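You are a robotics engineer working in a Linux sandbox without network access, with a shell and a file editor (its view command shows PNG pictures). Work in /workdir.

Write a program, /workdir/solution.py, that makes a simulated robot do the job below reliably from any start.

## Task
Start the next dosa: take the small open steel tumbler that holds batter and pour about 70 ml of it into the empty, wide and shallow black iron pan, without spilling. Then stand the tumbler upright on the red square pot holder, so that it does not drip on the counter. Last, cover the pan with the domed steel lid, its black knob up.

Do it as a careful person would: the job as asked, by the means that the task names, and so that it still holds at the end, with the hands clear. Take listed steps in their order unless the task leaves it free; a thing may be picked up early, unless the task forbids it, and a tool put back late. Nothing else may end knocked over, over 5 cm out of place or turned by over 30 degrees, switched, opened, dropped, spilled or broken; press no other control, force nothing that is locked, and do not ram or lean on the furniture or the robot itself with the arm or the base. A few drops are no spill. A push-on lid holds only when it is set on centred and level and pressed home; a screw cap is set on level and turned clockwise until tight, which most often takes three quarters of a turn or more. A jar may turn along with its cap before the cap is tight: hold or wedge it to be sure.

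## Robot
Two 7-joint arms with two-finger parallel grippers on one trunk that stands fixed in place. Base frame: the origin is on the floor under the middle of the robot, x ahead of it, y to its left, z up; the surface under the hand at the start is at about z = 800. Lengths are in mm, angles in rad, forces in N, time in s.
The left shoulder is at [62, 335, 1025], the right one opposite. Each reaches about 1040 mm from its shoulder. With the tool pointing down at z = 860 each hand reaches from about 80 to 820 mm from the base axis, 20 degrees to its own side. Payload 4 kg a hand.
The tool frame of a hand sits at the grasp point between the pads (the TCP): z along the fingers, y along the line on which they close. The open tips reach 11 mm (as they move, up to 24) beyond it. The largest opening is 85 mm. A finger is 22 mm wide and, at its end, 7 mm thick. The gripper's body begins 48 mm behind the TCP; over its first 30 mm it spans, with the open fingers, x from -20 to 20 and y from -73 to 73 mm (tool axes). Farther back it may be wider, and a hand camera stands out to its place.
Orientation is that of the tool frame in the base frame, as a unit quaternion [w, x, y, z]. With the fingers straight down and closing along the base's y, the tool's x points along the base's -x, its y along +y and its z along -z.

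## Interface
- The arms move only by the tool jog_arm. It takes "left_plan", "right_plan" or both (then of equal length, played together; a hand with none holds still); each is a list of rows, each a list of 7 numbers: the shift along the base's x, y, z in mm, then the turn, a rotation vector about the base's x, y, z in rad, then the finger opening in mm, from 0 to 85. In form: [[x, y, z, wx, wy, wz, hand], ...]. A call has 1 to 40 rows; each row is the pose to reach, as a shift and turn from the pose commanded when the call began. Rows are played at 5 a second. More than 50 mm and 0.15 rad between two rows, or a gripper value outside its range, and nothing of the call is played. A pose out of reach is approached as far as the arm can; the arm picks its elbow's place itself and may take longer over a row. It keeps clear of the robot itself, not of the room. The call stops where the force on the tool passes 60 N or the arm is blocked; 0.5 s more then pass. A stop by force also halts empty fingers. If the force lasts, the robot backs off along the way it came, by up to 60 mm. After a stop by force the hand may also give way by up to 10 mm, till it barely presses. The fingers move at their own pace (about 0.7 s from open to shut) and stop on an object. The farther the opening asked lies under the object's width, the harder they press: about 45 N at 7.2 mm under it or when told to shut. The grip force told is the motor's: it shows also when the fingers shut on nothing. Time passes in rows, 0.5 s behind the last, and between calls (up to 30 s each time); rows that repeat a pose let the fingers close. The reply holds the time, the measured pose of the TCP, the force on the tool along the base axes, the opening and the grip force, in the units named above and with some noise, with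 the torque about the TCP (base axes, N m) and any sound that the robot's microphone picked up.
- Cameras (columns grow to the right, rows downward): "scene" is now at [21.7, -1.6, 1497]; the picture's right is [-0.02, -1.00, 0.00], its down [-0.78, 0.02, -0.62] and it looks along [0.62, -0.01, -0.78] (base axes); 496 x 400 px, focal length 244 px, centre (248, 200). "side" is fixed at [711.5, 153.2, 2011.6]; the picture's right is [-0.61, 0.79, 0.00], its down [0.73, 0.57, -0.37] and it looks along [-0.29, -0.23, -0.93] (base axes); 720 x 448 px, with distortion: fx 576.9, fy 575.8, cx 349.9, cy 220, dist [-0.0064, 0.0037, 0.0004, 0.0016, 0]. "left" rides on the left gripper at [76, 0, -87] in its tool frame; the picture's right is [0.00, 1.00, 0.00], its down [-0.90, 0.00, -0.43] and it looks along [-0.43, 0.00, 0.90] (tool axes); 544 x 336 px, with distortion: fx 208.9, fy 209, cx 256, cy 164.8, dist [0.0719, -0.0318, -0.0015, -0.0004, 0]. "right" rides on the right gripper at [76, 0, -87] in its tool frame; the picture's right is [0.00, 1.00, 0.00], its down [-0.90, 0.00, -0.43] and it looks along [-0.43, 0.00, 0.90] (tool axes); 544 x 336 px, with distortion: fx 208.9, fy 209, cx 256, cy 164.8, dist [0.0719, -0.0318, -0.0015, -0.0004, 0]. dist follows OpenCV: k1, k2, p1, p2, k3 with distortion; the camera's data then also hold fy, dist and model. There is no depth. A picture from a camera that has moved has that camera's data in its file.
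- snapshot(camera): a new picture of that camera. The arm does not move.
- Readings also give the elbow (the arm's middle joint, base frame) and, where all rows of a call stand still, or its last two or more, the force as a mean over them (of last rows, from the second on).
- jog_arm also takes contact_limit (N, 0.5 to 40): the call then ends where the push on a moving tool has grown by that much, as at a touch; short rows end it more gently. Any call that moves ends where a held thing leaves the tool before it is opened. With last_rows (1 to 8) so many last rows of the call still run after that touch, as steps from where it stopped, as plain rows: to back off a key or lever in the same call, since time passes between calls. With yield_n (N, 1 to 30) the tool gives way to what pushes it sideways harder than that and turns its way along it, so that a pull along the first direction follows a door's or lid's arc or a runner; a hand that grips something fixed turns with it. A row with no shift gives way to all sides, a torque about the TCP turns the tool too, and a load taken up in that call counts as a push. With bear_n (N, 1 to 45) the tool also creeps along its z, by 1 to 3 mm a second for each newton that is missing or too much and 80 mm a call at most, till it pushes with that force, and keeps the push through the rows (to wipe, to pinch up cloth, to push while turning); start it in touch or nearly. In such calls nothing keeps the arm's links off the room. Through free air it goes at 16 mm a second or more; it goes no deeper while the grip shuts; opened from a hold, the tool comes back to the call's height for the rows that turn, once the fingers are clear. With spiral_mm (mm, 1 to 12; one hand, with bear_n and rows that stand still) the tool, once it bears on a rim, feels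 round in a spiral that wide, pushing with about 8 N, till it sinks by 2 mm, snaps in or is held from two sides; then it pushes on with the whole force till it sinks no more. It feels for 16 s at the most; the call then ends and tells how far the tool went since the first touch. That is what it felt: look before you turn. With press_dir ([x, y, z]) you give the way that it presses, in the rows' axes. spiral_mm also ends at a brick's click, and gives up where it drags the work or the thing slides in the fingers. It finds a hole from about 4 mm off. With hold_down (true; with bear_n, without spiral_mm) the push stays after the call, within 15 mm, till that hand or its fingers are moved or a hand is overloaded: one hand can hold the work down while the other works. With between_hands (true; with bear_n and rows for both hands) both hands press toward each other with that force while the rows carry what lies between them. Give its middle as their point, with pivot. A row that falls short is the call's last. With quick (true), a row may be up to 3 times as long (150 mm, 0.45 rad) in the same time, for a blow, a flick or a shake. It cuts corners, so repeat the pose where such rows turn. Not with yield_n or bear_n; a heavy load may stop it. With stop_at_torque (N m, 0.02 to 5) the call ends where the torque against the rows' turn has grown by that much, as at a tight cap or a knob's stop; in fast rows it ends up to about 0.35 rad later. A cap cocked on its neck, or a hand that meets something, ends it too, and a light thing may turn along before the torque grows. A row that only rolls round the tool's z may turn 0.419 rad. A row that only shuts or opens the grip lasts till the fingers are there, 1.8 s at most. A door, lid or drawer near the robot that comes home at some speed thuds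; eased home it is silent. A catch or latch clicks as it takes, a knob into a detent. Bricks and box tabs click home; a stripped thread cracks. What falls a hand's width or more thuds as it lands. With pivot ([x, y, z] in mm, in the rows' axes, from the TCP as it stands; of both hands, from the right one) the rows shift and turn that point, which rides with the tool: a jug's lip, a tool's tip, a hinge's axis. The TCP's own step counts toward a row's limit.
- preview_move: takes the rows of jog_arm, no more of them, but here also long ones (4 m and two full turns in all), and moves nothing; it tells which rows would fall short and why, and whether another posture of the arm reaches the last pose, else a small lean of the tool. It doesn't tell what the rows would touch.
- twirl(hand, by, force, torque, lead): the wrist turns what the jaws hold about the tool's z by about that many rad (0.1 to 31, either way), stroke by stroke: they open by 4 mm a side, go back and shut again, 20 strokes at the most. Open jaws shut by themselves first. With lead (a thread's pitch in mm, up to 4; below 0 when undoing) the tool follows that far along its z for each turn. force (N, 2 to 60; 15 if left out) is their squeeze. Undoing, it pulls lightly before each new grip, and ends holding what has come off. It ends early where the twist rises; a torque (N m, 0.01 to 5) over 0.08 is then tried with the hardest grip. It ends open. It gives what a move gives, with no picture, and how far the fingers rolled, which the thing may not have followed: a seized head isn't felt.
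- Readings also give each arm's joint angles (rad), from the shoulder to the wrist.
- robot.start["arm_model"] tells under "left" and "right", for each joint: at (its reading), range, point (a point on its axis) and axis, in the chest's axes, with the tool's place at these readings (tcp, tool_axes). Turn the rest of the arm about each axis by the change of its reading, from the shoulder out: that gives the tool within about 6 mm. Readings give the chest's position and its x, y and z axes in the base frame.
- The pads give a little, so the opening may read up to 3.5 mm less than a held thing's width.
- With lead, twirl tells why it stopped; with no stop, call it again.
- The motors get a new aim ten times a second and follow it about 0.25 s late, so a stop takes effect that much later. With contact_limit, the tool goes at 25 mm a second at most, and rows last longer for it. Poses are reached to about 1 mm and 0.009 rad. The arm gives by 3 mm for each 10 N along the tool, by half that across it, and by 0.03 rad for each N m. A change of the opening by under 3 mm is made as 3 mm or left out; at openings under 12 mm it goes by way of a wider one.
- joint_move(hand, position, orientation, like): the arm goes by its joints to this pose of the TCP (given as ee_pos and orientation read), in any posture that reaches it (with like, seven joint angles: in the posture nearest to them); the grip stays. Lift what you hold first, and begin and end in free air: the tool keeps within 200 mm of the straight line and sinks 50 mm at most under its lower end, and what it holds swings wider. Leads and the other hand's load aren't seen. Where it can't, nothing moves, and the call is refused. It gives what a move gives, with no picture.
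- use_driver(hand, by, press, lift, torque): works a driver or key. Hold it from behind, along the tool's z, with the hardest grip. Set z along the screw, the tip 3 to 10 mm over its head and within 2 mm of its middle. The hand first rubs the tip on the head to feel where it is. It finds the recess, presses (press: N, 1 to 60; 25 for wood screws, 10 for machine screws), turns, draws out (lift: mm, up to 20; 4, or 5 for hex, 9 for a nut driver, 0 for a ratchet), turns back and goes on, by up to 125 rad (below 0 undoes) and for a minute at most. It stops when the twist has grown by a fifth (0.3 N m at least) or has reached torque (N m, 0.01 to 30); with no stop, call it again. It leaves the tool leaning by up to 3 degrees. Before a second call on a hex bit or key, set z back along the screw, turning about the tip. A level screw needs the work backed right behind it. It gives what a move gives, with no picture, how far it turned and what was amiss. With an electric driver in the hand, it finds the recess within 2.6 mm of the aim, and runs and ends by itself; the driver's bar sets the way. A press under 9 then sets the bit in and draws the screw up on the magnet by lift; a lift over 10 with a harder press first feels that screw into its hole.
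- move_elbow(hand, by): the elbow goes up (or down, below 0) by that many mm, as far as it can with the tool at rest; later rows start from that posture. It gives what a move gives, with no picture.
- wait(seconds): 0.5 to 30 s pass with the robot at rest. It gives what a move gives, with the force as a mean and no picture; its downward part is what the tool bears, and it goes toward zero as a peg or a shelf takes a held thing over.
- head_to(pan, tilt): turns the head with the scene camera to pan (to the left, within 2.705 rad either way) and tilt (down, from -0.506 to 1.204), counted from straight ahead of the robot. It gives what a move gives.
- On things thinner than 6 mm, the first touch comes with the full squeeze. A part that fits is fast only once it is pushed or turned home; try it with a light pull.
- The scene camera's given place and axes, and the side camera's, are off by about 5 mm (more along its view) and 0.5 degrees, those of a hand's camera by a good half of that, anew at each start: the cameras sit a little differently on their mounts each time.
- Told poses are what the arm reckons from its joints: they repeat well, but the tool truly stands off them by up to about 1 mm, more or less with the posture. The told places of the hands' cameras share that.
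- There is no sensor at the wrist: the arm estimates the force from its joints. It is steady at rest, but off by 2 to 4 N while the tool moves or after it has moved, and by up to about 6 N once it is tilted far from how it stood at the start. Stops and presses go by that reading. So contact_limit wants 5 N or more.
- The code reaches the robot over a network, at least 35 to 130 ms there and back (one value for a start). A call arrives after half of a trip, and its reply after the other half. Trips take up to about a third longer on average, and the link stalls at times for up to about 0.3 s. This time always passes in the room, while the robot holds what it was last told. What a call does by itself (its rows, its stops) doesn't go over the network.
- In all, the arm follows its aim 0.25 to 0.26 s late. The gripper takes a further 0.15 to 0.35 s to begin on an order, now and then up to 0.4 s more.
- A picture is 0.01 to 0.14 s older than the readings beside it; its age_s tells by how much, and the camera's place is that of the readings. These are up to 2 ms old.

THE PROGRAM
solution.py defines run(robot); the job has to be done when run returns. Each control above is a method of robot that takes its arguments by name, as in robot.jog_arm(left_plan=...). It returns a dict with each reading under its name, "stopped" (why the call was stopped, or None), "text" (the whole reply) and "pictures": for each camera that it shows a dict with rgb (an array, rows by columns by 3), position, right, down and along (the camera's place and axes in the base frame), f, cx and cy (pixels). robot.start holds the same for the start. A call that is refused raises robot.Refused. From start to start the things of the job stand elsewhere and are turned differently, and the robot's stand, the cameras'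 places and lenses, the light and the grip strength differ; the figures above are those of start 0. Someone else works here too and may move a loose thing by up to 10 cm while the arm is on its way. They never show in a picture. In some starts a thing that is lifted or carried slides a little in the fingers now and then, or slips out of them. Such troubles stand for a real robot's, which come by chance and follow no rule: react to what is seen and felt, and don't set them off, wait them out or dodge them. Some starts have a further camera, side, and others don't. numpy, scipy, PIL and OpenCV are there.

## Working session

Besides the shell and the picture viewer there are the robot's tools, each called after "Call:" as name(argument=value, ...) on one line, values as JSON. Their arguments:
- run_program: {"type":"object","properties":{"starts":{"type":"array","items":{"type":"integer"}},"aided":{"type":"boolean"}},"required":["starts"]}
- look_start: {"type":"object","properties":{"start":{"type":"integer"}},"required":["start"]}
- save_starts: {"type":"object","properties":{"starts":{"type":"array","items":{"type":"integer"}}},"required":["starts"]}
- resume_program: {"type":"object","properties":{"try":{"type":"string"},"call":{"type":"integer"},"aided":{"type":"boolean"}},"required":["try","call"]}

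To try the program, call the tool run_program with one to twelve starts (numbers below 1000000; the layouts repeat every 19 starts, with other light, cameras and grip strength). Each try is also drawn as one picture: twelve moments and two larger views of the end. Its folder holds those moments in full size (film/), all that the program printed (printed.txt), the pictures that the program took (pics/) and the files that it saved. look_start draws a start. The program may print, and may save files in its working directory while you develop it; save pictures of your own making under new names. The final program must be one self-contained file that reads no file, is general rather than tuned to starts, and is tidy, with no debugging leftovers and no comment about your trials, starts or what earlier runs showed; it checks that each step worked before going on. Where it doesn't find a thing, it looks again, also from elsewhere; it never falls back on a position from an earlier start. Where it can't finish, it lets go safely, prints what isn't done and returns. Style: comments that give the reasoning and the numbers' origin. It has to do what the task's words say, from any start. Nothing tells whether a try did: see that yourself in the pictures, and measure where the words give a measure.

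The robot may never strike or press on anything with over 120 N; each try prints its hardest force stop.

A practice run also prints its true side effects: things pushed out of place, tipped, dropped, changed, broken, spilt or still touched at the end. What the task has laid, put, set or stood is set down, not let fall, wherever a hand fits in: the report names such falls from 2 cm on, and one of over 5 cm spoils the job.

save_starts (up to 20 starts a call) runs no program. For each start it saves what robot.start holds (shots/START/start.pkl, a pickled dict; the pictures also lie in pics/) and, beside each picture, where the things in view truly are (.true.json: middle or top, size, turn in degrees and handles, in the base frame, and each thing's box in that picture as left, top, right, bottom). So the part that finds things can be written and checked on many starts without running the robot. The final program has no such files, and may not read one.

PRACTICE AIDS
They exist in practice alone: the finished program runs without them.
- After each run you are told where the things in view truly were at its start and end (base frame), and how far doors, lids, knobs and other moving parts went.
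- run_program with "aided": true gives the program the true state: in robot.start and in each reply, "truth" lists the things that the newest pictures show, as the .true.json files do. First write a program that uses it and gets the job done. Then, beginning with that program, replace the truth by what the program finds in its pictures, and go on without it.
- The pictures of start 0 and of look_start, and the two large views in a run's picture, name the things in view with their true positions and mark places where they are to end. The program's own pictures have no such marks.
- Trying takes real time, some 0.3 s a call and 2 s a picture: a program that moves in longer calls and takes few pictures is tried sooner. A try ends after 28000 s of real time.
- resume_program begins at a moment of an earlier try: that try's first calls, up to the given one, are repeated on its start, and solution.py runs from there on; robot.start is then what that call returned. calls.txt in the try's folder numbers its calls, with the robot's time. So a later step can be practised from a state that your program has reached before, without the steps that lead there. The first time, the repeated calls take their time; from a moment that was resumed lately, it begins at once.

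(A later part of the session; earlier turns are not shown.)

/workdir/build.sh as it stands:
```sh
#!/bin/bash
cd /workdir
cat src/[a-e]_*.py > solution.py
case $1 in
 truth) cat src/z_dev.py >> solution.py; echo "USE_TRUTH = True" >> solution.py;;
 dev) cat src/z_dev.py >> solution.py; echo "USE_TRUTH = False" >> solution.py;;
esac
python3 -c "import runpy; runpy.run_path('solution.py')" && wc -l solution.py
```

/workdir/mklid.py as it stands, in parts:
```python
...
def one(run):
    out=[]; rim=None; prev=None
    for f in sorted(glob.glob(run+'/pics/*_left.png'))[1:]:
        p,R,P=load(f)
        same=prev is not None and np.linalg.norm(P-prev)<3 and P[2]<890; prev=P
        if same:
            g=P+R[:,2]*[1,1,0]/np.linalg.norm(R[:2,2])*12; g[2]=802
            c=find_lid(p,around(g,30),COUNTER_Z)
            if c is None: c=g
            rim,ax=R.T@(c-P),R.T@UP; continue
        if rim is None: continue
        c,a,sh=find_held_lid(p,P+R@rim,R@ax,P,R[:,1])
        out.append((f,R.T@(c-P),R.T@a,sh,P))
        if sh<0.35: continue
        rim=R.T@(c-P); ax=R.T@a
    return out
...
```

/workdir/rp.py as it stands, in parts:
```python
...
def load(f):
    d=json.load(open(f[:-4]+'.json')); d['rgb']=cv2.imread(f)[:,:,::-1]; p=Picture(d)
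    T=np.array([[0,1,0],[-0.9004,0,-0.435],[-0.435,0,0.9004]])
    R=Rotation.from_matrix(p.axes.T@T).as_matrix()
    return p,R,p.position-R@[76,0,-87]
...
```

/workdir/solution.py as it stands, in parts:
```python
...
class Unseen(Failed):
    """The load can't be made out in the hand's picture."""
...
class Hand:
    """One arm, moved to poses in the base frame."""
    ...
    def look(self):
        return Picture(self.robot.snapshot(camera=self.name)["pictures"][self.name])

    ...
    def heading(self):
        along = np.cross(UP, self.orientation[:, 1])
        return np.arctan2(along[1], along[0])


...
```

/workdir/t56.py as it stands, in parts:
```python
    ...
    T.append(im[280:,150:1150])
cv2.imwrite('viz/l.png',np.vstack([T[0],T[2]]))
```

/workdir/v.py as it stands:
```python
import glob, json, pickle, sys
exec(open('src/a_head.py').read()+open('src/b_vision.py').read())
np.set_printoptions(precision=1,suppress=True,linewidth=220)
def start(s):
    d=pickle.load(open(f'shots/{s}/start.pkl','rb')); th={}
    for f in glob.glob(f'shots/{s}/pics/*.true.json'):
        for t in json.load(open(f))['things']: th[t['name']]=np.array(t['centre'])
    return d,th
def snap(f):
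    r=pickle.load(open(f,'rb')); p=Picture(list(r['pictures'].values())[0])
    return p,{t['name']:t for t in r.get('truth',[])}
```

Call:
run_program(starts=[133,140,141,142,143,144,145,146,147,148,149,150])

```text
start 133: the program ran to its end; ended at 233 s after 117 calls; force stops 0; side effects: none; picture: runs/033_start133/film.png
truly, at the start (base frame, mm): steel tumbler middle [438.0, -3.0, 848.0], turned 107.0 degrees; iron dosa pan middle [779.0, -79.0, 954.0], turned -101.0 degrees; pot holder middle [386.0, 297.0, 806.0], turned 159.0 degrees; steel pan lid middle [327.0, -220.0, 832.0], turned 88.0 degrees; right burner knob middle [588.0, -75.0, 881.0], turned to 0.0 degrees (shut 0.0, open 170.0); dinner plate middle [650.0, 128.0, 922.0], turned -90.0 degrees; ragi dosa middle [651.0, 131.0, 916.0], its own corners [[620.0, 221.0, 917.0], [557.0, 120.0, 911.0], [661.0, 37.0, 914.0], [745.0, 132.0, 916.0]], 100% lying open; left burner knob middle [588.0, 383.0, 881.0], turned to 0.0 degrees (shut 0.0, open 170.0); oil spoon middle [565.0, -300.0, 807.0], turned 82.0 degrees
truly, at the end (base frame, mm): steel tumbler middle [398.0, 310.0, 858.0], turned 89.0 degrees; iron dosa pan middle [779.0, -79.0, 954.0], turned -101.0 degrees; pot holder middle [386.0, 297.0, 806.0], turned 159.0 degrees; steel pan lid middle [784.0, -78.0, 993.0], turned 145.0 degrees; lid middle [690.0, -495.0, 1079.0], turned 180.0 degrees
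truly, parts that move: right burner knob turns from 0 (shut) to 170 (open) degrees: 0 at the start, 0 to 0 on the way, 0 at the end; left burner knob turns from 0 (shut) to 170 (open) degrees: 0 at the start, 0 to 0 on the way, 0 at the end; middle burner knob turns from 0 (shut) to 170 (open) degrees: 0 at the start, 0 to 0 on the way, 0 at the end; right pot cupboard door turns from 0 (shut) to 108 (open) degrees: 0 at the start, 0 to 0 on the way, 0 at the end; left pot cupboard door turns from 0 (shut) to 108 (open) degrees: 0 at the start, 0 to 0 on the way, 0 at the end
Poured about 70 ml.
Done: the batter is poured, the tumbler stands on the pot holder and the pan is covered.

start 140: the program ran to its end; ended at 230 s after 121 calls; force stops 0; side effects: none; picture: runs/033_start140/film.png
truly, at the start (base frame, mm): steel tumbler middle [333.0, 92.0, 848.0], turned -2.0 degrees; iron dosa pan middle [779.0, -129.0, 954.0], turned -101.0 degrees; pot holder middle [426.0, 302.0, 806.0], turned -88.0 degrees; steel pan lid middle [335.0, -320.0, 832.0], turned -95.0 degrees; right burner knob middle [588.0, -125.0, 881.0], turned to 0.0 degrees (shut 0.0, open 170.0); dinner plate middle [650.0, 78.0, 922.0], turned -90.0 degrees; ragi dosa middle [651.0, 81.0, 916.0], its own corners [[620.0, 171.0, 917.0], [557.0, 70.0, 911.0], [661.0, -13.0, 914.0], [745.0, 82.0, 916.0]], 100% lying open; left burner knob middle [588.0, 333.0, 881.0], turned to 0.0 degrees (shut 0.0, open 170.0)
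truly, at the end (base frame, mm): steel tumbler middle [414.0, 293.0, 859.0], turned -37.0 degrees; iron dosa pan middle [779.0, -129.0, 954.0], turned -101.0 degrees; pot holder middle [426.0, 300.0, 806.0], turned -88.0 degrees; steel pan lid middle [778.0, -128.0, 993.0], turned -61.0 degrees; lid middle [690.0, -545.0, 1079.0], turned 180.0 degrees; paprika jar middle [690.0, -545.0, 1045.0], turned 180.0 degrees
truly, parts that move: right burner knob turns from 0 (shut) to 170 (open) degrees: 0 at the start, 0 to 0 on the way, 0 at the end; left burner knob turns from 0 (shut) to 170 (open) degrees: 0 at the start, 0 to 0 on the way, 0 at the end; middle burner knob turns from 0 (shut) to 170 (open) degrees: 0 at the start, 0 to 0 on the way, 0 at the end; right pot cupboard door turns from 0 (shut) to 108 (open) degrees: 0 at the start, 0 to 0 on the way, 0 at the end
Poured about 70 ml.
Done: the batter is poured, the tumbler stands on the pot holder and the pan is covered.

start 141: the program ran to its end; ended at 230 s after 117 calls; force stops 0; side effects: none; picture: runs/033_start141/film.png
truly, at the start (base frame, mm): steel tumbler middle [380.0, 20.0, 848.0], turned -139.0 degrees; iron dosa pan middle [829.0, -129.0, 954.0], turned -101.0 degrees; pot holder middle [463.0, 373.0, 806.0], turned 141.0 degrees; steel pan lid middle [364.0, -360.0, 832.0], turned 159.0 degrees; right burner knob middle [638.0, -124.0, 881.0], turned to 0.0 degrees (shut 0.0, open 170.0)
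truly, at the end (base frame, mm): steel tumbler middle [477.0, 374.0, 858.0], turned -172.0 degrees; iron dosa pan middle [829.0, -129.0, 954.0], turned -101.0 degrees; pot holder middle [463.0, 373.0, 806.0], turned 141.0 degrees; steel pan lid middle [830.0, -130.0, 993.0], turned -166.0 degrees
truly, parts that move: right burner knob turns from 0 (shut) to 170 (open) degrees: 0 at the start, 0 to 0 on the way, 0 at the end; middle burner knob turns from 0 (shut) to 170 (open) degrees: 0 at the start, 0 to 0 on the way, 0 at the end; left burner knob turns from 0 (shut) to 170 (open) degrees: 0 at the start, 0 to 0 on the way, 0 at the end; left pot cupboard door turns from 0 (shut) to 108 (open) degrees: 0 at the start, 0 to 0 on the way, 0 at the end; right pot cupboard door turns from 0 (shut) to 108 (open) degrees: 0 at the start, 0 to 0 on the way, 0 at the end
Poured about 70 ml.
Done: the batter is poured, the tumbler stands on the pot holder and the pan is covered.

start 142: the program ran to its end; ended at 228 s after 117 calls; force stops 0; side effects: none; picture: runs/033_start142/film.png
truly, at the start (base frame, mm): steel tumbler middle [346.0, -61.0, 848.0], turned 20.0 degrees; iron dosa pan middle [829.0, -79.0, 954.0], turned -101.0 degrees; pot holder middle [352.0, 203.0, 806.0], turned 175.0 degrees; steel pan lid middle [356.0, -272.0, 832.0], turned -175.0 degrees; middle burner knob middle [638.0, 157.0, 881.0], turned to 0.0 degrees (shut 0.0, open 170.0); dinner plate middle [700.0, 128.0, 922.0], turned -90.0 degrees; right burner knob middle [638.0, -75.0, 881.0], turned to 0.0 degrees (shut 0.0, open 170.0); ragi dosa middle [701.0, 130.0, 916.0], its own corners [[670.0, 221.0, 917.0], [607.0, 120.0, 911.0], [711.0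, 37.0, 914.0], [795.0, 132.0, 916.0]], 100% lying open
truly, at the end (base frame, mm): steel tumbler middle [358.0, 222.0, 858.0], turned 9.0 degrees; iron dosa pan middle [829.0, -79.0, 954.0], turned -101.0 degrees; pot holder middle [352.0, 203.0, 806.0], turned 175.0 degrees; steel pan lid middle [831.0, -80.0, 993.0], turned -126.0 degrees
truly, parts that move: middle burner knob turns from 0 (shut) to 170 (open) degrees: 0 at the start, 0 to 0 on the way, 0 at the end; right burner knob turns from 0 (shut) to 170 (open) degrees: 0 at the start, 0 to 0 on the way, 0 at the end; left pot cupboard door turns from 0 (shut) to 108 (open) degrees: 0 at the start, 0 to 0 on the way, 0 at the end; left burner knob turns from 0 (shut) to 170 (open) degrees: 0 at the start, 0 to 0 on the way, 0 at the end; right pot cupboard door turns from 0 (shut) to 108 (open) degrees: 0 at the start, 0 to 0 on the way, 0 at the end
Poured about 73 ml.
Done: the batter is poured, the tumbler stands on the pot holder and the pan is covered.

start 143: the program ran to its end; ended at 242 s after 117 calls; force stops 0; side effects: none; picture: runs/033_start143/film.png
truly, at the start (base frame, mm): steel tumbler middle [236.0, 47.0, 848.0], turned -164.0 degrees; iron dosa pan middle [779.0, -79.0, 954.0], turned -101.0 degrees; pot holder middle [316.0, 372.0, 806.0], turned -5.0 degrees; steel pan lid middle [336.0, -154.0, 832.0], turned -82.0 degrees; dinner plate middle [650.0, 128.0, 922.0], turned -90.0 degrees; ragi dosa middle [651.0, 131.0, 916.0], its own corners [[620.0, 221.0, 917.0], [557.0, 120.0, 911.0], [661.0, 37.0, 914.0], [745.0, 132.0, 916.0]], 100% lying open; left burner knob middle [588.0, 383.0, 881.0], turned to 0.0 degrees (shut 0.0, open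 170.0); right burner knob middle [588.0, -75.0, 881.0], turned to 0.0 degrees (shut 0.0, open 170.0); oil spoon middle [565.0, -300.0, 807.0], turned 82.0 degrees
truly, at the end (base frame, mm): steel tumbler middle [315.0, 354.0, 858.0], turned 149.0 degrees; iron dosa pan middle [779.0, -79.0, 954.0], turned -101.0 degrees; pot holder middle [317.0, 371.0, 806.0], turned -5.0 degrees; steel pan lid middle [779.0, -76.0, 993.0], turned -17.0 degrees; lid middle [690.0, -495.0, 1079.0], turned 180.0 degrees
truly, parts that move: left burner knob turns from 0 (shut) to 170 (open) degrees: 0 at the start, 0 to 0 on the way, 0 at the end; right burner knob turns from 0 (shut) to 170 (open) degrees: 0 at the start, 0 to 0 on the way, 0 at the end; middle burner knob turns from 0 (shut) to 170 (open) degrees: 0 at the start, 0 to 0 on the way, 0 at the end; left pot cupboard door turns from 0 (shut) to 108 (open) degrees: 0 at the start, 0 to 0 on the way, 0 at the end
Poured about 70 ml.
Done: the batter is poured, the tumbler stands on the pot holder and the pan is covered.

start 144: the program ran to its end; ended at 224 s after 117 calls; force stops 0; side effects: none; picture: runs/033_start144/film.png
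truly, at the start (base frame, mm): steel tumbler middle [299.0, 33.0, 848.0], turned -141.0 degrees; iron dosa pan middle [779.0, -79.0, 954.0], turned -101.0 degrees; pot holder middle [432.0, 445.0, 806.0], turned 150.0 degrees; steel pan lid middle [342.0, -221.0, 832.0], turned -92.0 degrees; right burner knob middle [588.0, -75.0, 881.0], turned to 0.0 degrees (shut 0.0, open 170.0); dinner plate middle [650.0, 128.0, 922.0], turned -90.0 degrees; ragi dosa middle [651.0, 131.0, 916.0], its own corners [[620.0, 221.0, 917.0], [557.0, 120.0, 911.0], [661.0, 37.0, 914.0], [745.0, 132.0, 916.0]], 100% lying open; left burner knob middle [588.0, 383.0, 881.0], turned to 0.0 degrees (shut 0.0, open 170.0)
truly, at the end (base frame, mm): steel tumbler middle [431.0, 449.0, 859.0], turned 169.0 degrees; iron dosa pan middle [779.0, -79.0, 954.0], turned -101.0 degrees; pot holder middle [432.0, 445.0, 806.0], turned 150.0 degrees; steel pan lid middle [780.0, -80.0, 993.0], turned -34.0 degrees; lid middle [690.0, -495.0, 1079.0], turned 180.0 degrees
truly, parts that move: right burner knob turns from 0 (shut) to 170 (open) degrees: 0 at the start, 0 to 0 on the way, 0 at the end; left burner knob turns from 0 (shut) to 170 (open) degrees: 0 at the start, 0 to 0 on the way, 0 at the end; middle burner knob turns from 0 (shut) to 170 (open) degrees: 0 at the start, 0 to 0 on the way, 0 at the end; left pot cupboard door turns from 0 (shut) to 108 (open) degrees: 0 at the start, 0 to 0 on the way, 0 at the end; right pot cupboard door turns from 0 (shut) to 108 (open) degrees: 0 at the start, 0 to 0 on the way, 0 at the end
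Poured about 70 ml.
Done: the batter is poured, the tumbler stands on the pot holder and the pan is covered.

start 145: the program ran to its end; ended at 230 s after 117 calls; force stops 0; side effects: none; picture: runs/033_start145/film.png
truly, at the start (base frame, mm): steel tumbler middle [284.0, 94.0, 848.0], turned -159.0 degrees; iron dosa pan middle [779.0, -29.0, 954.0], turned -101.0 degrees; pot holder middle [346.0, 288.0, 806.0], turned -18.0 degrees; steel pan lid middle [346.0, -107.0, 832.0], turned 178.0 degrees; right burner knob middle [588.0, -25.0, 881.0], turned to 0.0 degrees (shut 0.0, open 170.0); tongs middle [515.0, -325.0, 815.0], turned -87.0 degrees; oil spoon middle [565.0, -250.0, 807.0], turned 82.0 degrees; dinner plate middle [650.0, 178.0, 922.0], turned -90.0 degrees; ragi dosa middle [651.0, 181.0, 916.0], its own corners [[620.0, 271.0, 917.0], [558.0, 170.0, 911.0], [661.0, 87.0, 914.0], [745.0, 182.0, 916.0]], 100% lying open
truly, at the end (base frame, mm): steel tumbler middle [341.0, 275.0, 858.0], turned -173.0 degrees; iron dosa pan middle [779.0, -29.0, 954.0], turned -101.0 degrees; pot holder middle [346.0, 288.0, 806.0], turned -18.0 degrees; steel pan lid middle [782.0, -30.0, 993.0], turned -111.0 degrees; lid middle [690.0, -445.0, 1079.0], turned 180.0 degrees
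truly, parts that move: right burner knob turns from 0 (shut) to 170 (open) degrees: 0 at the start, 0 to 0 on the way, 0 at the end; middle burner knob turns from 0 (shut) to 170 (open) degrees: 0 at the start, 0 to 0 on the way, 0 at the end; left pot cupboard door turns from 0 (shut) to 108 (open) degrees: 0 at the start, 0 to 0 on the way, 0 at the end; left burner knob turns from 0 (shut) to 170 (open) degrees: 0 at the start, 0 to 0 on the way, 0 at the end
Poured about 70 ml.
Done: the batter is poured, the tumbler stands on the pot holder and the pan is covered.

start 146: the program ran to its end; ended at 233 s after 117 calls; force stops 0; side effects: none; picture: runs/033_start146/film.png
truly, at the start (base frame, mm): steel tumbler middle [280.0, 201.0, 848.0], turned -127.0 degrees; iron dosa pan middle [779.0, -79.0, 954.0], turned -101.0 degrees; pot holder middle [361.0, 373.0, 806.0], turned -4.0 degrees; steel pan lid middle [321.0, -197.0, 832.0], turned 16.0 degrees; right burner knob middle [588.0, -75.0, 881.0], turned to 0.0 degrees (shut 0.0, open 170.0); dinner plate middle [650.0, 128.0, 922.0], turned -90.0 degrees; ragi dosa middle [651.0, 131.0, 916.0], its own corners [[620.0, 221.0, 917.0], [557.0, 120.0, 911.0], [661.0, 37.0, 914.0], [745.0, 132.0, 916.0]], 100% lying open; left burner knob middle [588.0, 383.0, 881.0], turned to 0.0 degrees (shut 0.0, open 170.0)
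truly, at the end (base frame, mm): steel tumbler middle [366.0, 364.0, 859.0], turned -165.0 degrees; iron dosa pan middle [779.0, -79.0, 954.0], turned -101.0 degrees; pot holder middle [361.0, 373.0, 806.0], turned -4.0 degrees; steel pan lid middle [780.0, -80.0, 993.0], turned 81.0 degrees; lid middle [690.0, -495.0, 1079.0], turned 180.0 degrees
truly, parts that move: right burner knob turns from 0 (shut) to 170 (open) degrees: 0 at the start, 0 to 0 on the way, 0 at the end; left burner knob turns from 0 (shut) to 170 (open) degrees: 0 at the start, 0 to 0 on the way, 0 at the end; middle burner knob turns from 0 (shut) to 170 (open) degrees: 0 at the start, 0 to 0 on the way, 0 at the end; left pot cupboard door turns from 0 (shut) to 108 (open) degrees: 0 at the start, 0 to 0 on the way, 0 at the end; right pot cupboard door turns from 0 (shut) to 108 (open) degrees: 0 at the start, 0 to 0 on the way, 0 at the end
Poured about 69 ml.
Done: the batter is poured, the tumbler stands on the pot holder and the pan is covered.

start 147: the program ran to its end; ended at 232 s after 121 calls; force stops 0; side effects: none; picture: runs/033_start147/film.png
truly, at the start (base frame, mm): steel tumbler middle [255.0, 182.0, 848.0], turned -107.0 degrees; iron dosa pan middle [779.0, -79.0, 954.0], turned -101.0 degrees; pot holder middle [449.0, 251.0, 806.0], turned -96.0 degrees; steel pan lid middle [319.0, -98.0, 832.0], turned -84.0 degrees; right burner knob middle [588.0, -74.0, 881.0], turned to 0.0 degrees (shut 0.0, open 170.0)
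truly, at the end (base frame, mm): steel tumbler middle [438.0, 243.0, 859.0], turned -137.0 degrees; iron dosa pan middle [779.0, -79.0, 954.0], turned -101.0 degrees; pot holder middle [449.0, 250.0, 806.0], turned -96.0 degrees; steel pan lid middle [780.0, -81.0, 993.0], turned -14.0 degrees; lid middle [690.0, -495.0, 1079.0], turned 180.0 degrees
truly, parts that move: right burner knob turns from 0 (shut) to 170 (open) degrees: 0 at the start, 0 to 0 on the way, 0 at the end; middle burner knob turns from 0 (shut) to 170 (open) degrees: 0 at the start, 0 to 0 on the way, 0 at the end; left burner knob turns from 0 (shut) to 170 (open) degrees: 0 at the start, 0 to 0 on the way, 0 at the end; left pot cupboard door turns from 0 (shut) to 108 (open) degrees: 0 at the start, 0 to 0 on the way, 0 at the end
Poured about 69 ml.
Done: the batter is poured, the tumbler stands on the pot holder and the pan is covered.

start 148: the program ran to its end; ended at 234 s after 117 calls; force stops 0; side effects: none; picture: runs/033_start148/film.png
truly, at the start (base frame, mm): steel tumbler middle [350.0, 107.0, 848.0], turned 154.0 degrees; iron dosa pan middle [779.0, -79.0, 954.0], turned -101.0 degrees; pot holder middle [447.0, 381.0, 806.0], turned 85.0 degrees; steel pan lid middle [307.0, -167.0, 832.0], turned 70.0 degrees; right burner knob middle [588.0, -75.0, 881.0], turned to 0.0 degrees (shut 0.0, open 170.0); dinner plate middle [650.0, 128.0, 922.0], turned -90.0 degrees; ragi dosa middle [651.0, 131.0, 916.0], its own corners [[620.0, 221.0, 917.0], [557.0, 120.0, 911.0], [661.0, 37.0, 914.0], [745.0, 132.0, 916.0]], 100% lying open; oil spoon middle [565.0, -300.0, 807.0], turned 82.0 degrees
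truly, at the end (base frame, mm): steel tumbler middle [464.0, 378.0, 858.0], turned 117.0 degrees; iron dosa pan middle [779.0, -79.0, 954.0], turned -101.0 degrees; pot holder middle [447.0, 381.0, 806.0], turned 85.0 degrees; steel pan lid middle [781.0, -80.0, 993.0], turned 139.0 degrees; lid middle [690.0, -495.0, 1079.0], turned 180.0 degrees
truly, parts that move: right burner knob turns from 0 (shut) to 170 (open) degrees: 0 at the start, 0 to 0 on the way, 0 at the end; middle burner knob turns from 0 (shut) to 170 (open) degrees: 0 at the start, 0 to 0 on the way, 0 at the end; left burner knob turns from 0 (shut) to 170 (open) degrees: 0 at the start, 0 to 0 on the way, 0 at the end; left pot cupboard door turns from 0 (shut) to 108 (open) degrees: 0 at the start, 0 to 0 on the way, 0 at the end
Poured about 70 ml.
Done: the batter is poured, the tumbler stands on the pot holder and the pan is covered.

start 149: the program ran to its end; ended at 233 s after 117 calls; force stops 0; side effects: none; picture: runs/033_start149/film.png
truly, at the start (base frame, mm): steel tumbler middle [288.0, -7.0, 848.0], turned -43.0 degrees; iron dosa pan middle [779.0, -79.0, 954.0], turned -101.0 degrees; pot holder middle [453.0, 326.0, 806.0], turned -40.0 degrees; steel pan lid middle [299.0, -358.0, 832.0], turned -93.0 degrees; right burner knob middle [588.0, -75.0, 881.0], turned to 0.0 degrees (shut 0.0, open 170.0); dinner plate middle [650.0, 128.0, 922.0], turned -90.0 degrees; ragi dosa middle [651.0, 131.0, 916.0], its own corners [[620.0, 221.0, 917.0], [557.0, 120.0, 911.0], [661.0, 37.0, 914.0], [745.0, 132.0, 916.0]], 100% lying open; oil spoon middle [565.0, -300.0, 807.0], turned 82.0 degrees
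truly, at the end (base frame, mm): steel tumbler middle [444.0, 313.0, 858.0], turned -94.0 degrees; iron dosa pan middle [779.0, -79.0, 954.0], turned -101.0 degrees; pot holder middle [453.0, 326.0, 806.0], turned -40.0 degrees; steel pan lid middle [780.0, -79.0, 993.0], turned -52.0 degrees; lid middle [690.0, -495.0, 1079.0], turned 180.0 degrees
truly, parts that move: right burner knob turns from 0 (shut) to 170 (open) degrees: 0 at the start, 0 to 0 on the way, 0 at the end; middle burner knob turns from 0 (shut) to 170 (open) degrees: 0 at the start, 0 to 0 on the way, 0 at the end; left pot cupboard door turns from 0 (shut) to 108 (open) degrees: 0 at the start, 0 to 0 on the way, 0 at the end; left burner knob turns from 0 (shut) to 170 (open) degrees: 0 at the start, 0 to 0 on the way, 0 at the end; right pot cupboard door turns from 0 (shut) to 108 (open) degrees: 0 at the start, 0 to 0 on the way, 0 at the end
Poured about 71 ml.
Done: the batter is poured, the tumbler stands on the pot holder and the pan is covered.

start 150: the program ran to its end; ended at 228 s after 117 calls; force stops 0; side effects: none; picture: runs/033_start150/film.png
truly, at the start (base frame, mm): steel tumbler middle [237.0, 169.0, 848.0], turned 51.0 degrees; iron dosa pan middle [779.0, -79.0, 954.0], turned -101.0 degrees; pot holder middle [398.0, 359.0, 806.0], turned -61.0 degrees; steel pan lid middle [399.0, -74.0, 832.0], turned -83.0 degrees; right burner knob middle [588.0, -74.0, 881.0], turned to 0.0 degrees (shut 0.0, open 170.0); dinner plate middle [649.0, 128.0, 922.0], turned -90.0 degrees; ragi dosa middle [651.0, 131.0, 916.0], its own corners [[620.0, 221.0, 917.0], [557.0, 120.0, 911.0], [661.0, 37.0, 914.0], [745.0, 132.0, 916.0]], 100%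 lying open; left burner knob middle [588.0, 383.0, 881.0], turned to 0.0 degrees (shut 0.0, open 170.0)
truly, at the end (base frame, mm): steel tumbler middle [401.0, 348.0, 859.0], turned 11.0 degrees; iron dosa pan middle [779.0, -79.0, 954.0], turned -101.0 degrees; pot holder middle [398.0, 358.0, 806.0], turned -61.0 degrees; steel pan lid middle [780.0, -80.0, 993.0], turned -26.0 degrees; lid middle [690.0, -495.0, 1079.0], turned 180.0 degrees
truly, parts that move: right burner knob turns from 0 (shut) to 170 (open) degrees: 0 at the start, 0 to 0 on the way, 0 at the end; left burner knob turns from 0 (shut) to 170 (open) degrees: 0 at the start, 0 to 0 on the way, 0 at the end; middle burner knob turns from 0 (shut) to 170 (open) degrees: 0 at the start, 0 to 0 on the way, 0 at the end; left pot cupboard door turns from 0 (shut) to 108 (open) degrees: 0 at the start, 0 to 0 on the way, 0 at the end
Poured about 69 ml.
Done: the batter is poured, the tumbler stands on the pot holder and the pan is covered.
```

```bash
cd /workdir && python3 drips.py viz/drips.png runs/033_* >/dev/null; OMP_NUM_THREADS=1 python3 rp2.py runs/033_start*; cat > t57.py <<'E'
# the left hand's look at the filled pan, just before the lid goes on
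from rp import *
T=[]
for run in sorted(glob.glob(sys.argv[1]+'_*')):
    best=None
    for f in sorted(glob.glob(run+'/pics/*_left.png'))[1:]:
        p,R,P=load(f)
        if 1080<P[2]<1110 and 450<P[0]<620: best=f
    im=cv2.imread(best)[20:260,60:460].copy(); cv2.putText(im,run[-3:],(4,16),0,.5,(0,255,255),1); T.append(im)
while len(T)%4: T.append(T[0]*0)
cv2.imwrite('viz/l.png',np.vstack([np.hstack(T[i:i+4]) for i in range(0,len(T),4)]))
E
python3 t57.py runs/033
```

```text
133 | g h24 100 | r h20 98/103 v0.43 | tilt 73.8 | r h24 43/46 v0.47 | tilt 77.6 | r h24 26/32 v0.47
140 | g h21 108 | r h22 109/111 v0.58 | tilt 71.7 | r h22 45/47 v0.58 | tilt 74.1 | r h22 36/38 v0.58
141 | g h24 126 | r h28 142/127 v0.51 | tilt 67.0 | r h33 60/65 v0.45 | tilt 68.4 | r h33 51/58 v0.45
142 | g h26 112 | r h26 110/111 v0.59 | tilt 70.9 | r h28 45/52 v0.57 | tilt 73.6 | r h28 31/38 v0.57
143 | g h29 110 | r h29 110/109 v0.57 | tilt 71.2 | r h29 50/49 v0.57 | tilt 73.8 | r h29 39/39 v0.57
144 | g h27 127 | r h29 124/128 v0.56 | tilt 66.9 | r h29 65/66 v0.53 | tilt 69.1 | r h29 56/57 v0.53
145 | g h23 132 | r h23 131/131 v0.57 | tilt 66.0 | r h23 71/71 v0.57 | tilt 68.1 | r h23 62/51 v0.57
146 | g h21 110 | r h22 104/95 v0.58 | tilt 72.8 | r h27 43/45 v0.63 | tilt 75.4 | r h30 29/34 v0.68
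147 | g h25 117 | r h25 117/117 v0.59 | tilt 69.6 | r h24 57/56 v0.59 | tilt 72.1 | r h24 49/48 v0.59
148 | g h21 124 | r h21 126/123 v0.55 | tilt 68.5 | r h21 63/60 v0.55 | tilt 70.3 | r h21 57/54 v0.55
149 | g h25 102 | r h26 101/101 v0.61 | tilt 73.0 | r h25 40/42 v0.61 | tilt 76.2 | r h25 29/30 v0.61
150 | g h28 120 | r h28 120/120 v0.57 | tilt 68.5 | r h28 60/60 v0.57 | tilt 71.0 | r h28 52/51 v0.57
```

View /workdir/viz/drips.png

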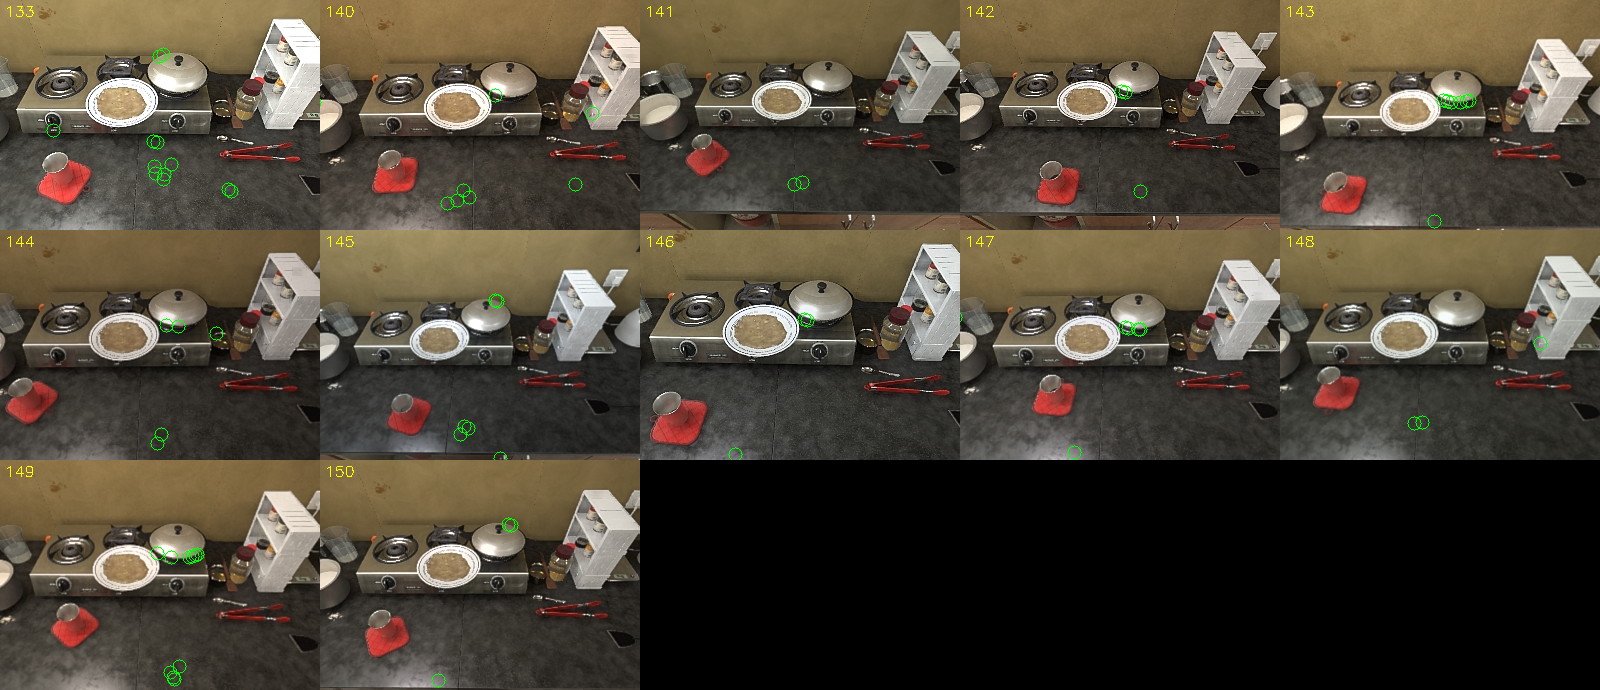

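View /workdir/viz/l.png

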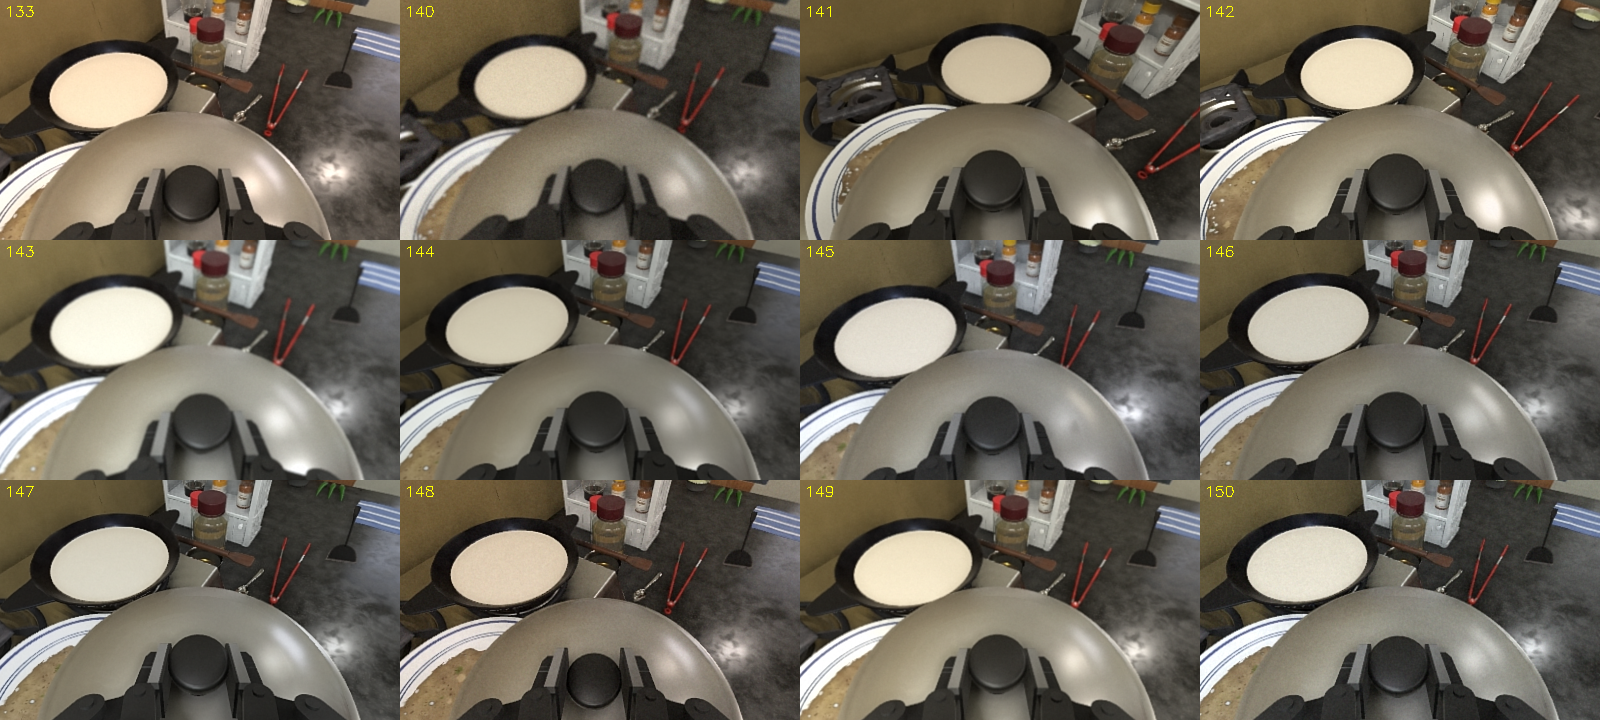

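```bash
cd /workdir && ./build.sh >/dev/null && cat >> solution.py <<'E'

import sys
_check = Hand.check_load
_count = [0]
def check_load(self):
    if sys._getframe(1).f_code.co_name == "lift":
        _count[0] += 1
        if _count[0] % 3:
            self.look()
            raise Unseen("forced")
        r = _check(self)
        print(self.name, np.round(self.position), np.round(np.degrees(self.heading())), end="; ")
        return r
    return _check(self)
Hand.check_load = check_load
E
python3 -c "import runpy; runpy.run_path('solution.py')"
```

```text
(no output)
```

Call:
run_program(starts=[143,141,150], aided=true)

```text
start 143: the program ran to its end; ended at 259 s after 133 calls; force stops 0; side effects: none; picture: runs/034_start143/film.png
truly, at the start (base frame, mm): steel tumbler middle [236.0, 47.0, 848.0], turned -164.0 degrees; iron dosa pan middle [779.0, -79.0, 954.0], turned -101.0 degrees; pot holder middle [316.0, 372.0, 806.0], turned -5.0 degrees; steel pan lid middle [336.0, -154.0, 832.0], turned -82.0 degrees; dinner plate middle [650.0, 128.0, 922.0], turned -90.0 degrees; ragi dosa middle [651.0, 131.0, 916.0], its own corners [[620.0, 221.0, 917.0], [557.0, 120.0, 911.0], [661.0, 37.0, 914.0], [745.0, 132.0, 916.0]], 100% lying open; left burner knob middle [588.0, 383.0, 881.0], turned to 0.0 degrees (shut 0.0, open 170.0); right burner knob middle [588.0, -75.0, 881.0], turned to 0.0 degrees (shut 0.0, open 170.0); oil spoon middle [565.0, -300.0, 807.0], turned 82.0 degrees
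truly, at the end (base frame, mm): steel tumbler middle [315.0, 353.0, 858.0], turned 149.0 degrees; iron dosa pan middle [779.0, -79.0, 954.0], turned -101.0 degrees; pot holder middle [317.0, 372.0, 806.0], turned -5.0 degrees; steel pan lid middle [778.0, -76.0, 993.0], turned -17.0 degrees; lid middle [690.0, -495.0, 1079.0], turned 180.0 degrees
truly, parts that move: left burner knob turns from 0 (shut) to 170 (open) degrees: 0 at the start, 0 to 0 on the way, 0 at the end; right burner knob turns from 0 (shut) to 170 (open) degrees: 0 at the start, 0 to 0 on the way, 0 at the end; middle burner knob turns from 0 (shut) to 170 (open) degrees: 0 at the start, 0 to 0 on the way, 0 at the end; left pot cupboard door turns from 0 (shut) to 108 (open) degrees: 0 at the start, 0 to 0 on the way, 0 at the end
right [ 241.   44. 1070.] 145.0; Poured about 71 ml.
right [ 494. -186. 1101.] 94.0; left [ 338. -140. 1061.] -112.0; left [ 337. -140. 1061.] -111.0; Done: the batter is poured, the tumbler stands on the pot holder and the pan is covered.

start 141: the program ran to its end; ended at 247 s after 133 calls; force stops 0; side effects: none; picture: runs/034_start141/film.png
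truly, at the start (base frame, mm): steel tumbler middle [380.0, 20.0, 848.0], turned -139.0 degrees; iron dosa pan middle [829.0, -129.0, 954.0], turned -101.0 degrees; pot holder middle [463.0, 373.0, 806.0], turned 141.0 degrees; steel pan lid middle [364.0, -360.0, 832.0], turned 159.0 degrees; right burner knob middle [638.0, -124.0, 881.0], turned to 0.0 degrees (shut 0.0, open 170.0)
truly, at the end (base frame, mm): steel tumbler middle [478.0, 375.0, 858.0], turned -172.0 degrees; iron dosa pan middle [829.0, -129.0, 954.0], turned -101.0 degrees; pot holder middle [463.0, 373.0, 806.0], turned 141.0 degrees; steel pan lid middle [830.0, -130.0, 993.0], turned -165.0 degrees
truly, parts that move: right burner knob turns from 0 (shut) to 170 (open) degrees: 0 at the start, 0 to 0 on the way, 0 at the end; middle burner knob turns from 0 (shut) to 170 (open) degrees: 0 at the start, 0 to 0 on the way, 0 at the end; left burner knob turns from 0 (shut) to 170 (open) degrees: 0 at the start, 0 to 0 on the way, 0 at the end; left pot cupboard door turns from 0 (shut) to 108 (open) degrees: 0 at the start, 0 to 0 on the way, 0 at the end; right pot cupboard door turns from 0 (shut) to 108 (open) degrees: 0 at the start, 0 to 0 on the way, 0 at the end
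right [ 381.   18. 1075.] 118.0; Poured about 67 ml.
right [ 537. -215. 1096.] 83.0; left [ 365. -342. 1058.] -96.0; left [ 366. -343. 1062.] -97.0; Done: the batter is poured, the tumbler stands on the pot holder and the pan is covered.

start 150: the program ran to its end; ended at 244 s after 137 calls; force stops 0; side effects: none; picture: runs/034_start150/film.png
truly, at the start (base frame, mm): steel tumbler middle [237.0, 169.0, 848.0], turned 51.0 degrees; iron dosa pan middle [779.0, -79.0, 954.0], turned -101.0 degrees; pot holder middle [398.0, 359.0, 806.0], turned -61.0 degrees; steel pan lid middle [399.0, -74.0, 832.0], turned -83.0 degrees; right burner knob middle [588.0, -74.0, 881.0], turned to 0.0 degrees (shut 0.0, open 170.0); dinner plate middle [649.0, 128.0, 922.0], turned -90.0 degrees; ragi dosa middle [651.0, 131.0, 916.0], its own corners [[620.0, 221.0, 917.0], [557.0, 120.0, 911.0], [661.0, 37.0, 914.0], [745.0, 132.0, 916.0]], 100% lying open; left burner knob middle [588.0, 383.0, 881.0], turned to 0.0 degrees (shut 0.0, open 170.0)
truly, at the end (base frame, mm): steel tumbler middle [399.0, 349.0, 859.0], turned 12.0 degrees; iron dosa pan middle [779.0, -79.0, 954.0], turned -101.0 degrees; pot holder middle [398.0, 359.0, 806.0], turned -61.0 degrees; steel pan lid middle [781.0, -80.0, 993.0], turned -27.0 degrees; lid middle [690.0, -495.0, 1079.0], turned 180.0 degrees
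truly, parts that move: right burner knob turns from 0 (shut) to 170 (open) degrees: 0 at the start, 0 to 0 on the way, 0 at the end; left burner knob turns from 0 (shut) to 170 (open) degrees: 0 at the start, 0 to 0 on the way, 0 at the end; middle burner knob turns from 0 (shut) to 170 (open) degrees: 0 at the start, 0 to 0 on the way, 0 at the end; left pot cupboard door turns from 0 (shut) to 108 (open) degrees: 0 at the start, 0 to 0 on the way, 0 at the end
right [ 235.  165. 1071.] 132.0; Poured about 69 ml.
right [ 492. -186. 1101.] 94.0; left [ 403.  -64. 1063.] -109.0; left [ 404.  -64. 1063.] -109.0; Done: the batter is poured, the tumbler stands on the pot holder and the pan is covered.
```

```bash
cd /workdir && ./build.sh && cmp solution.py old/final_v4.py && echo clean
```

```text
1073 solution.py
clean
```

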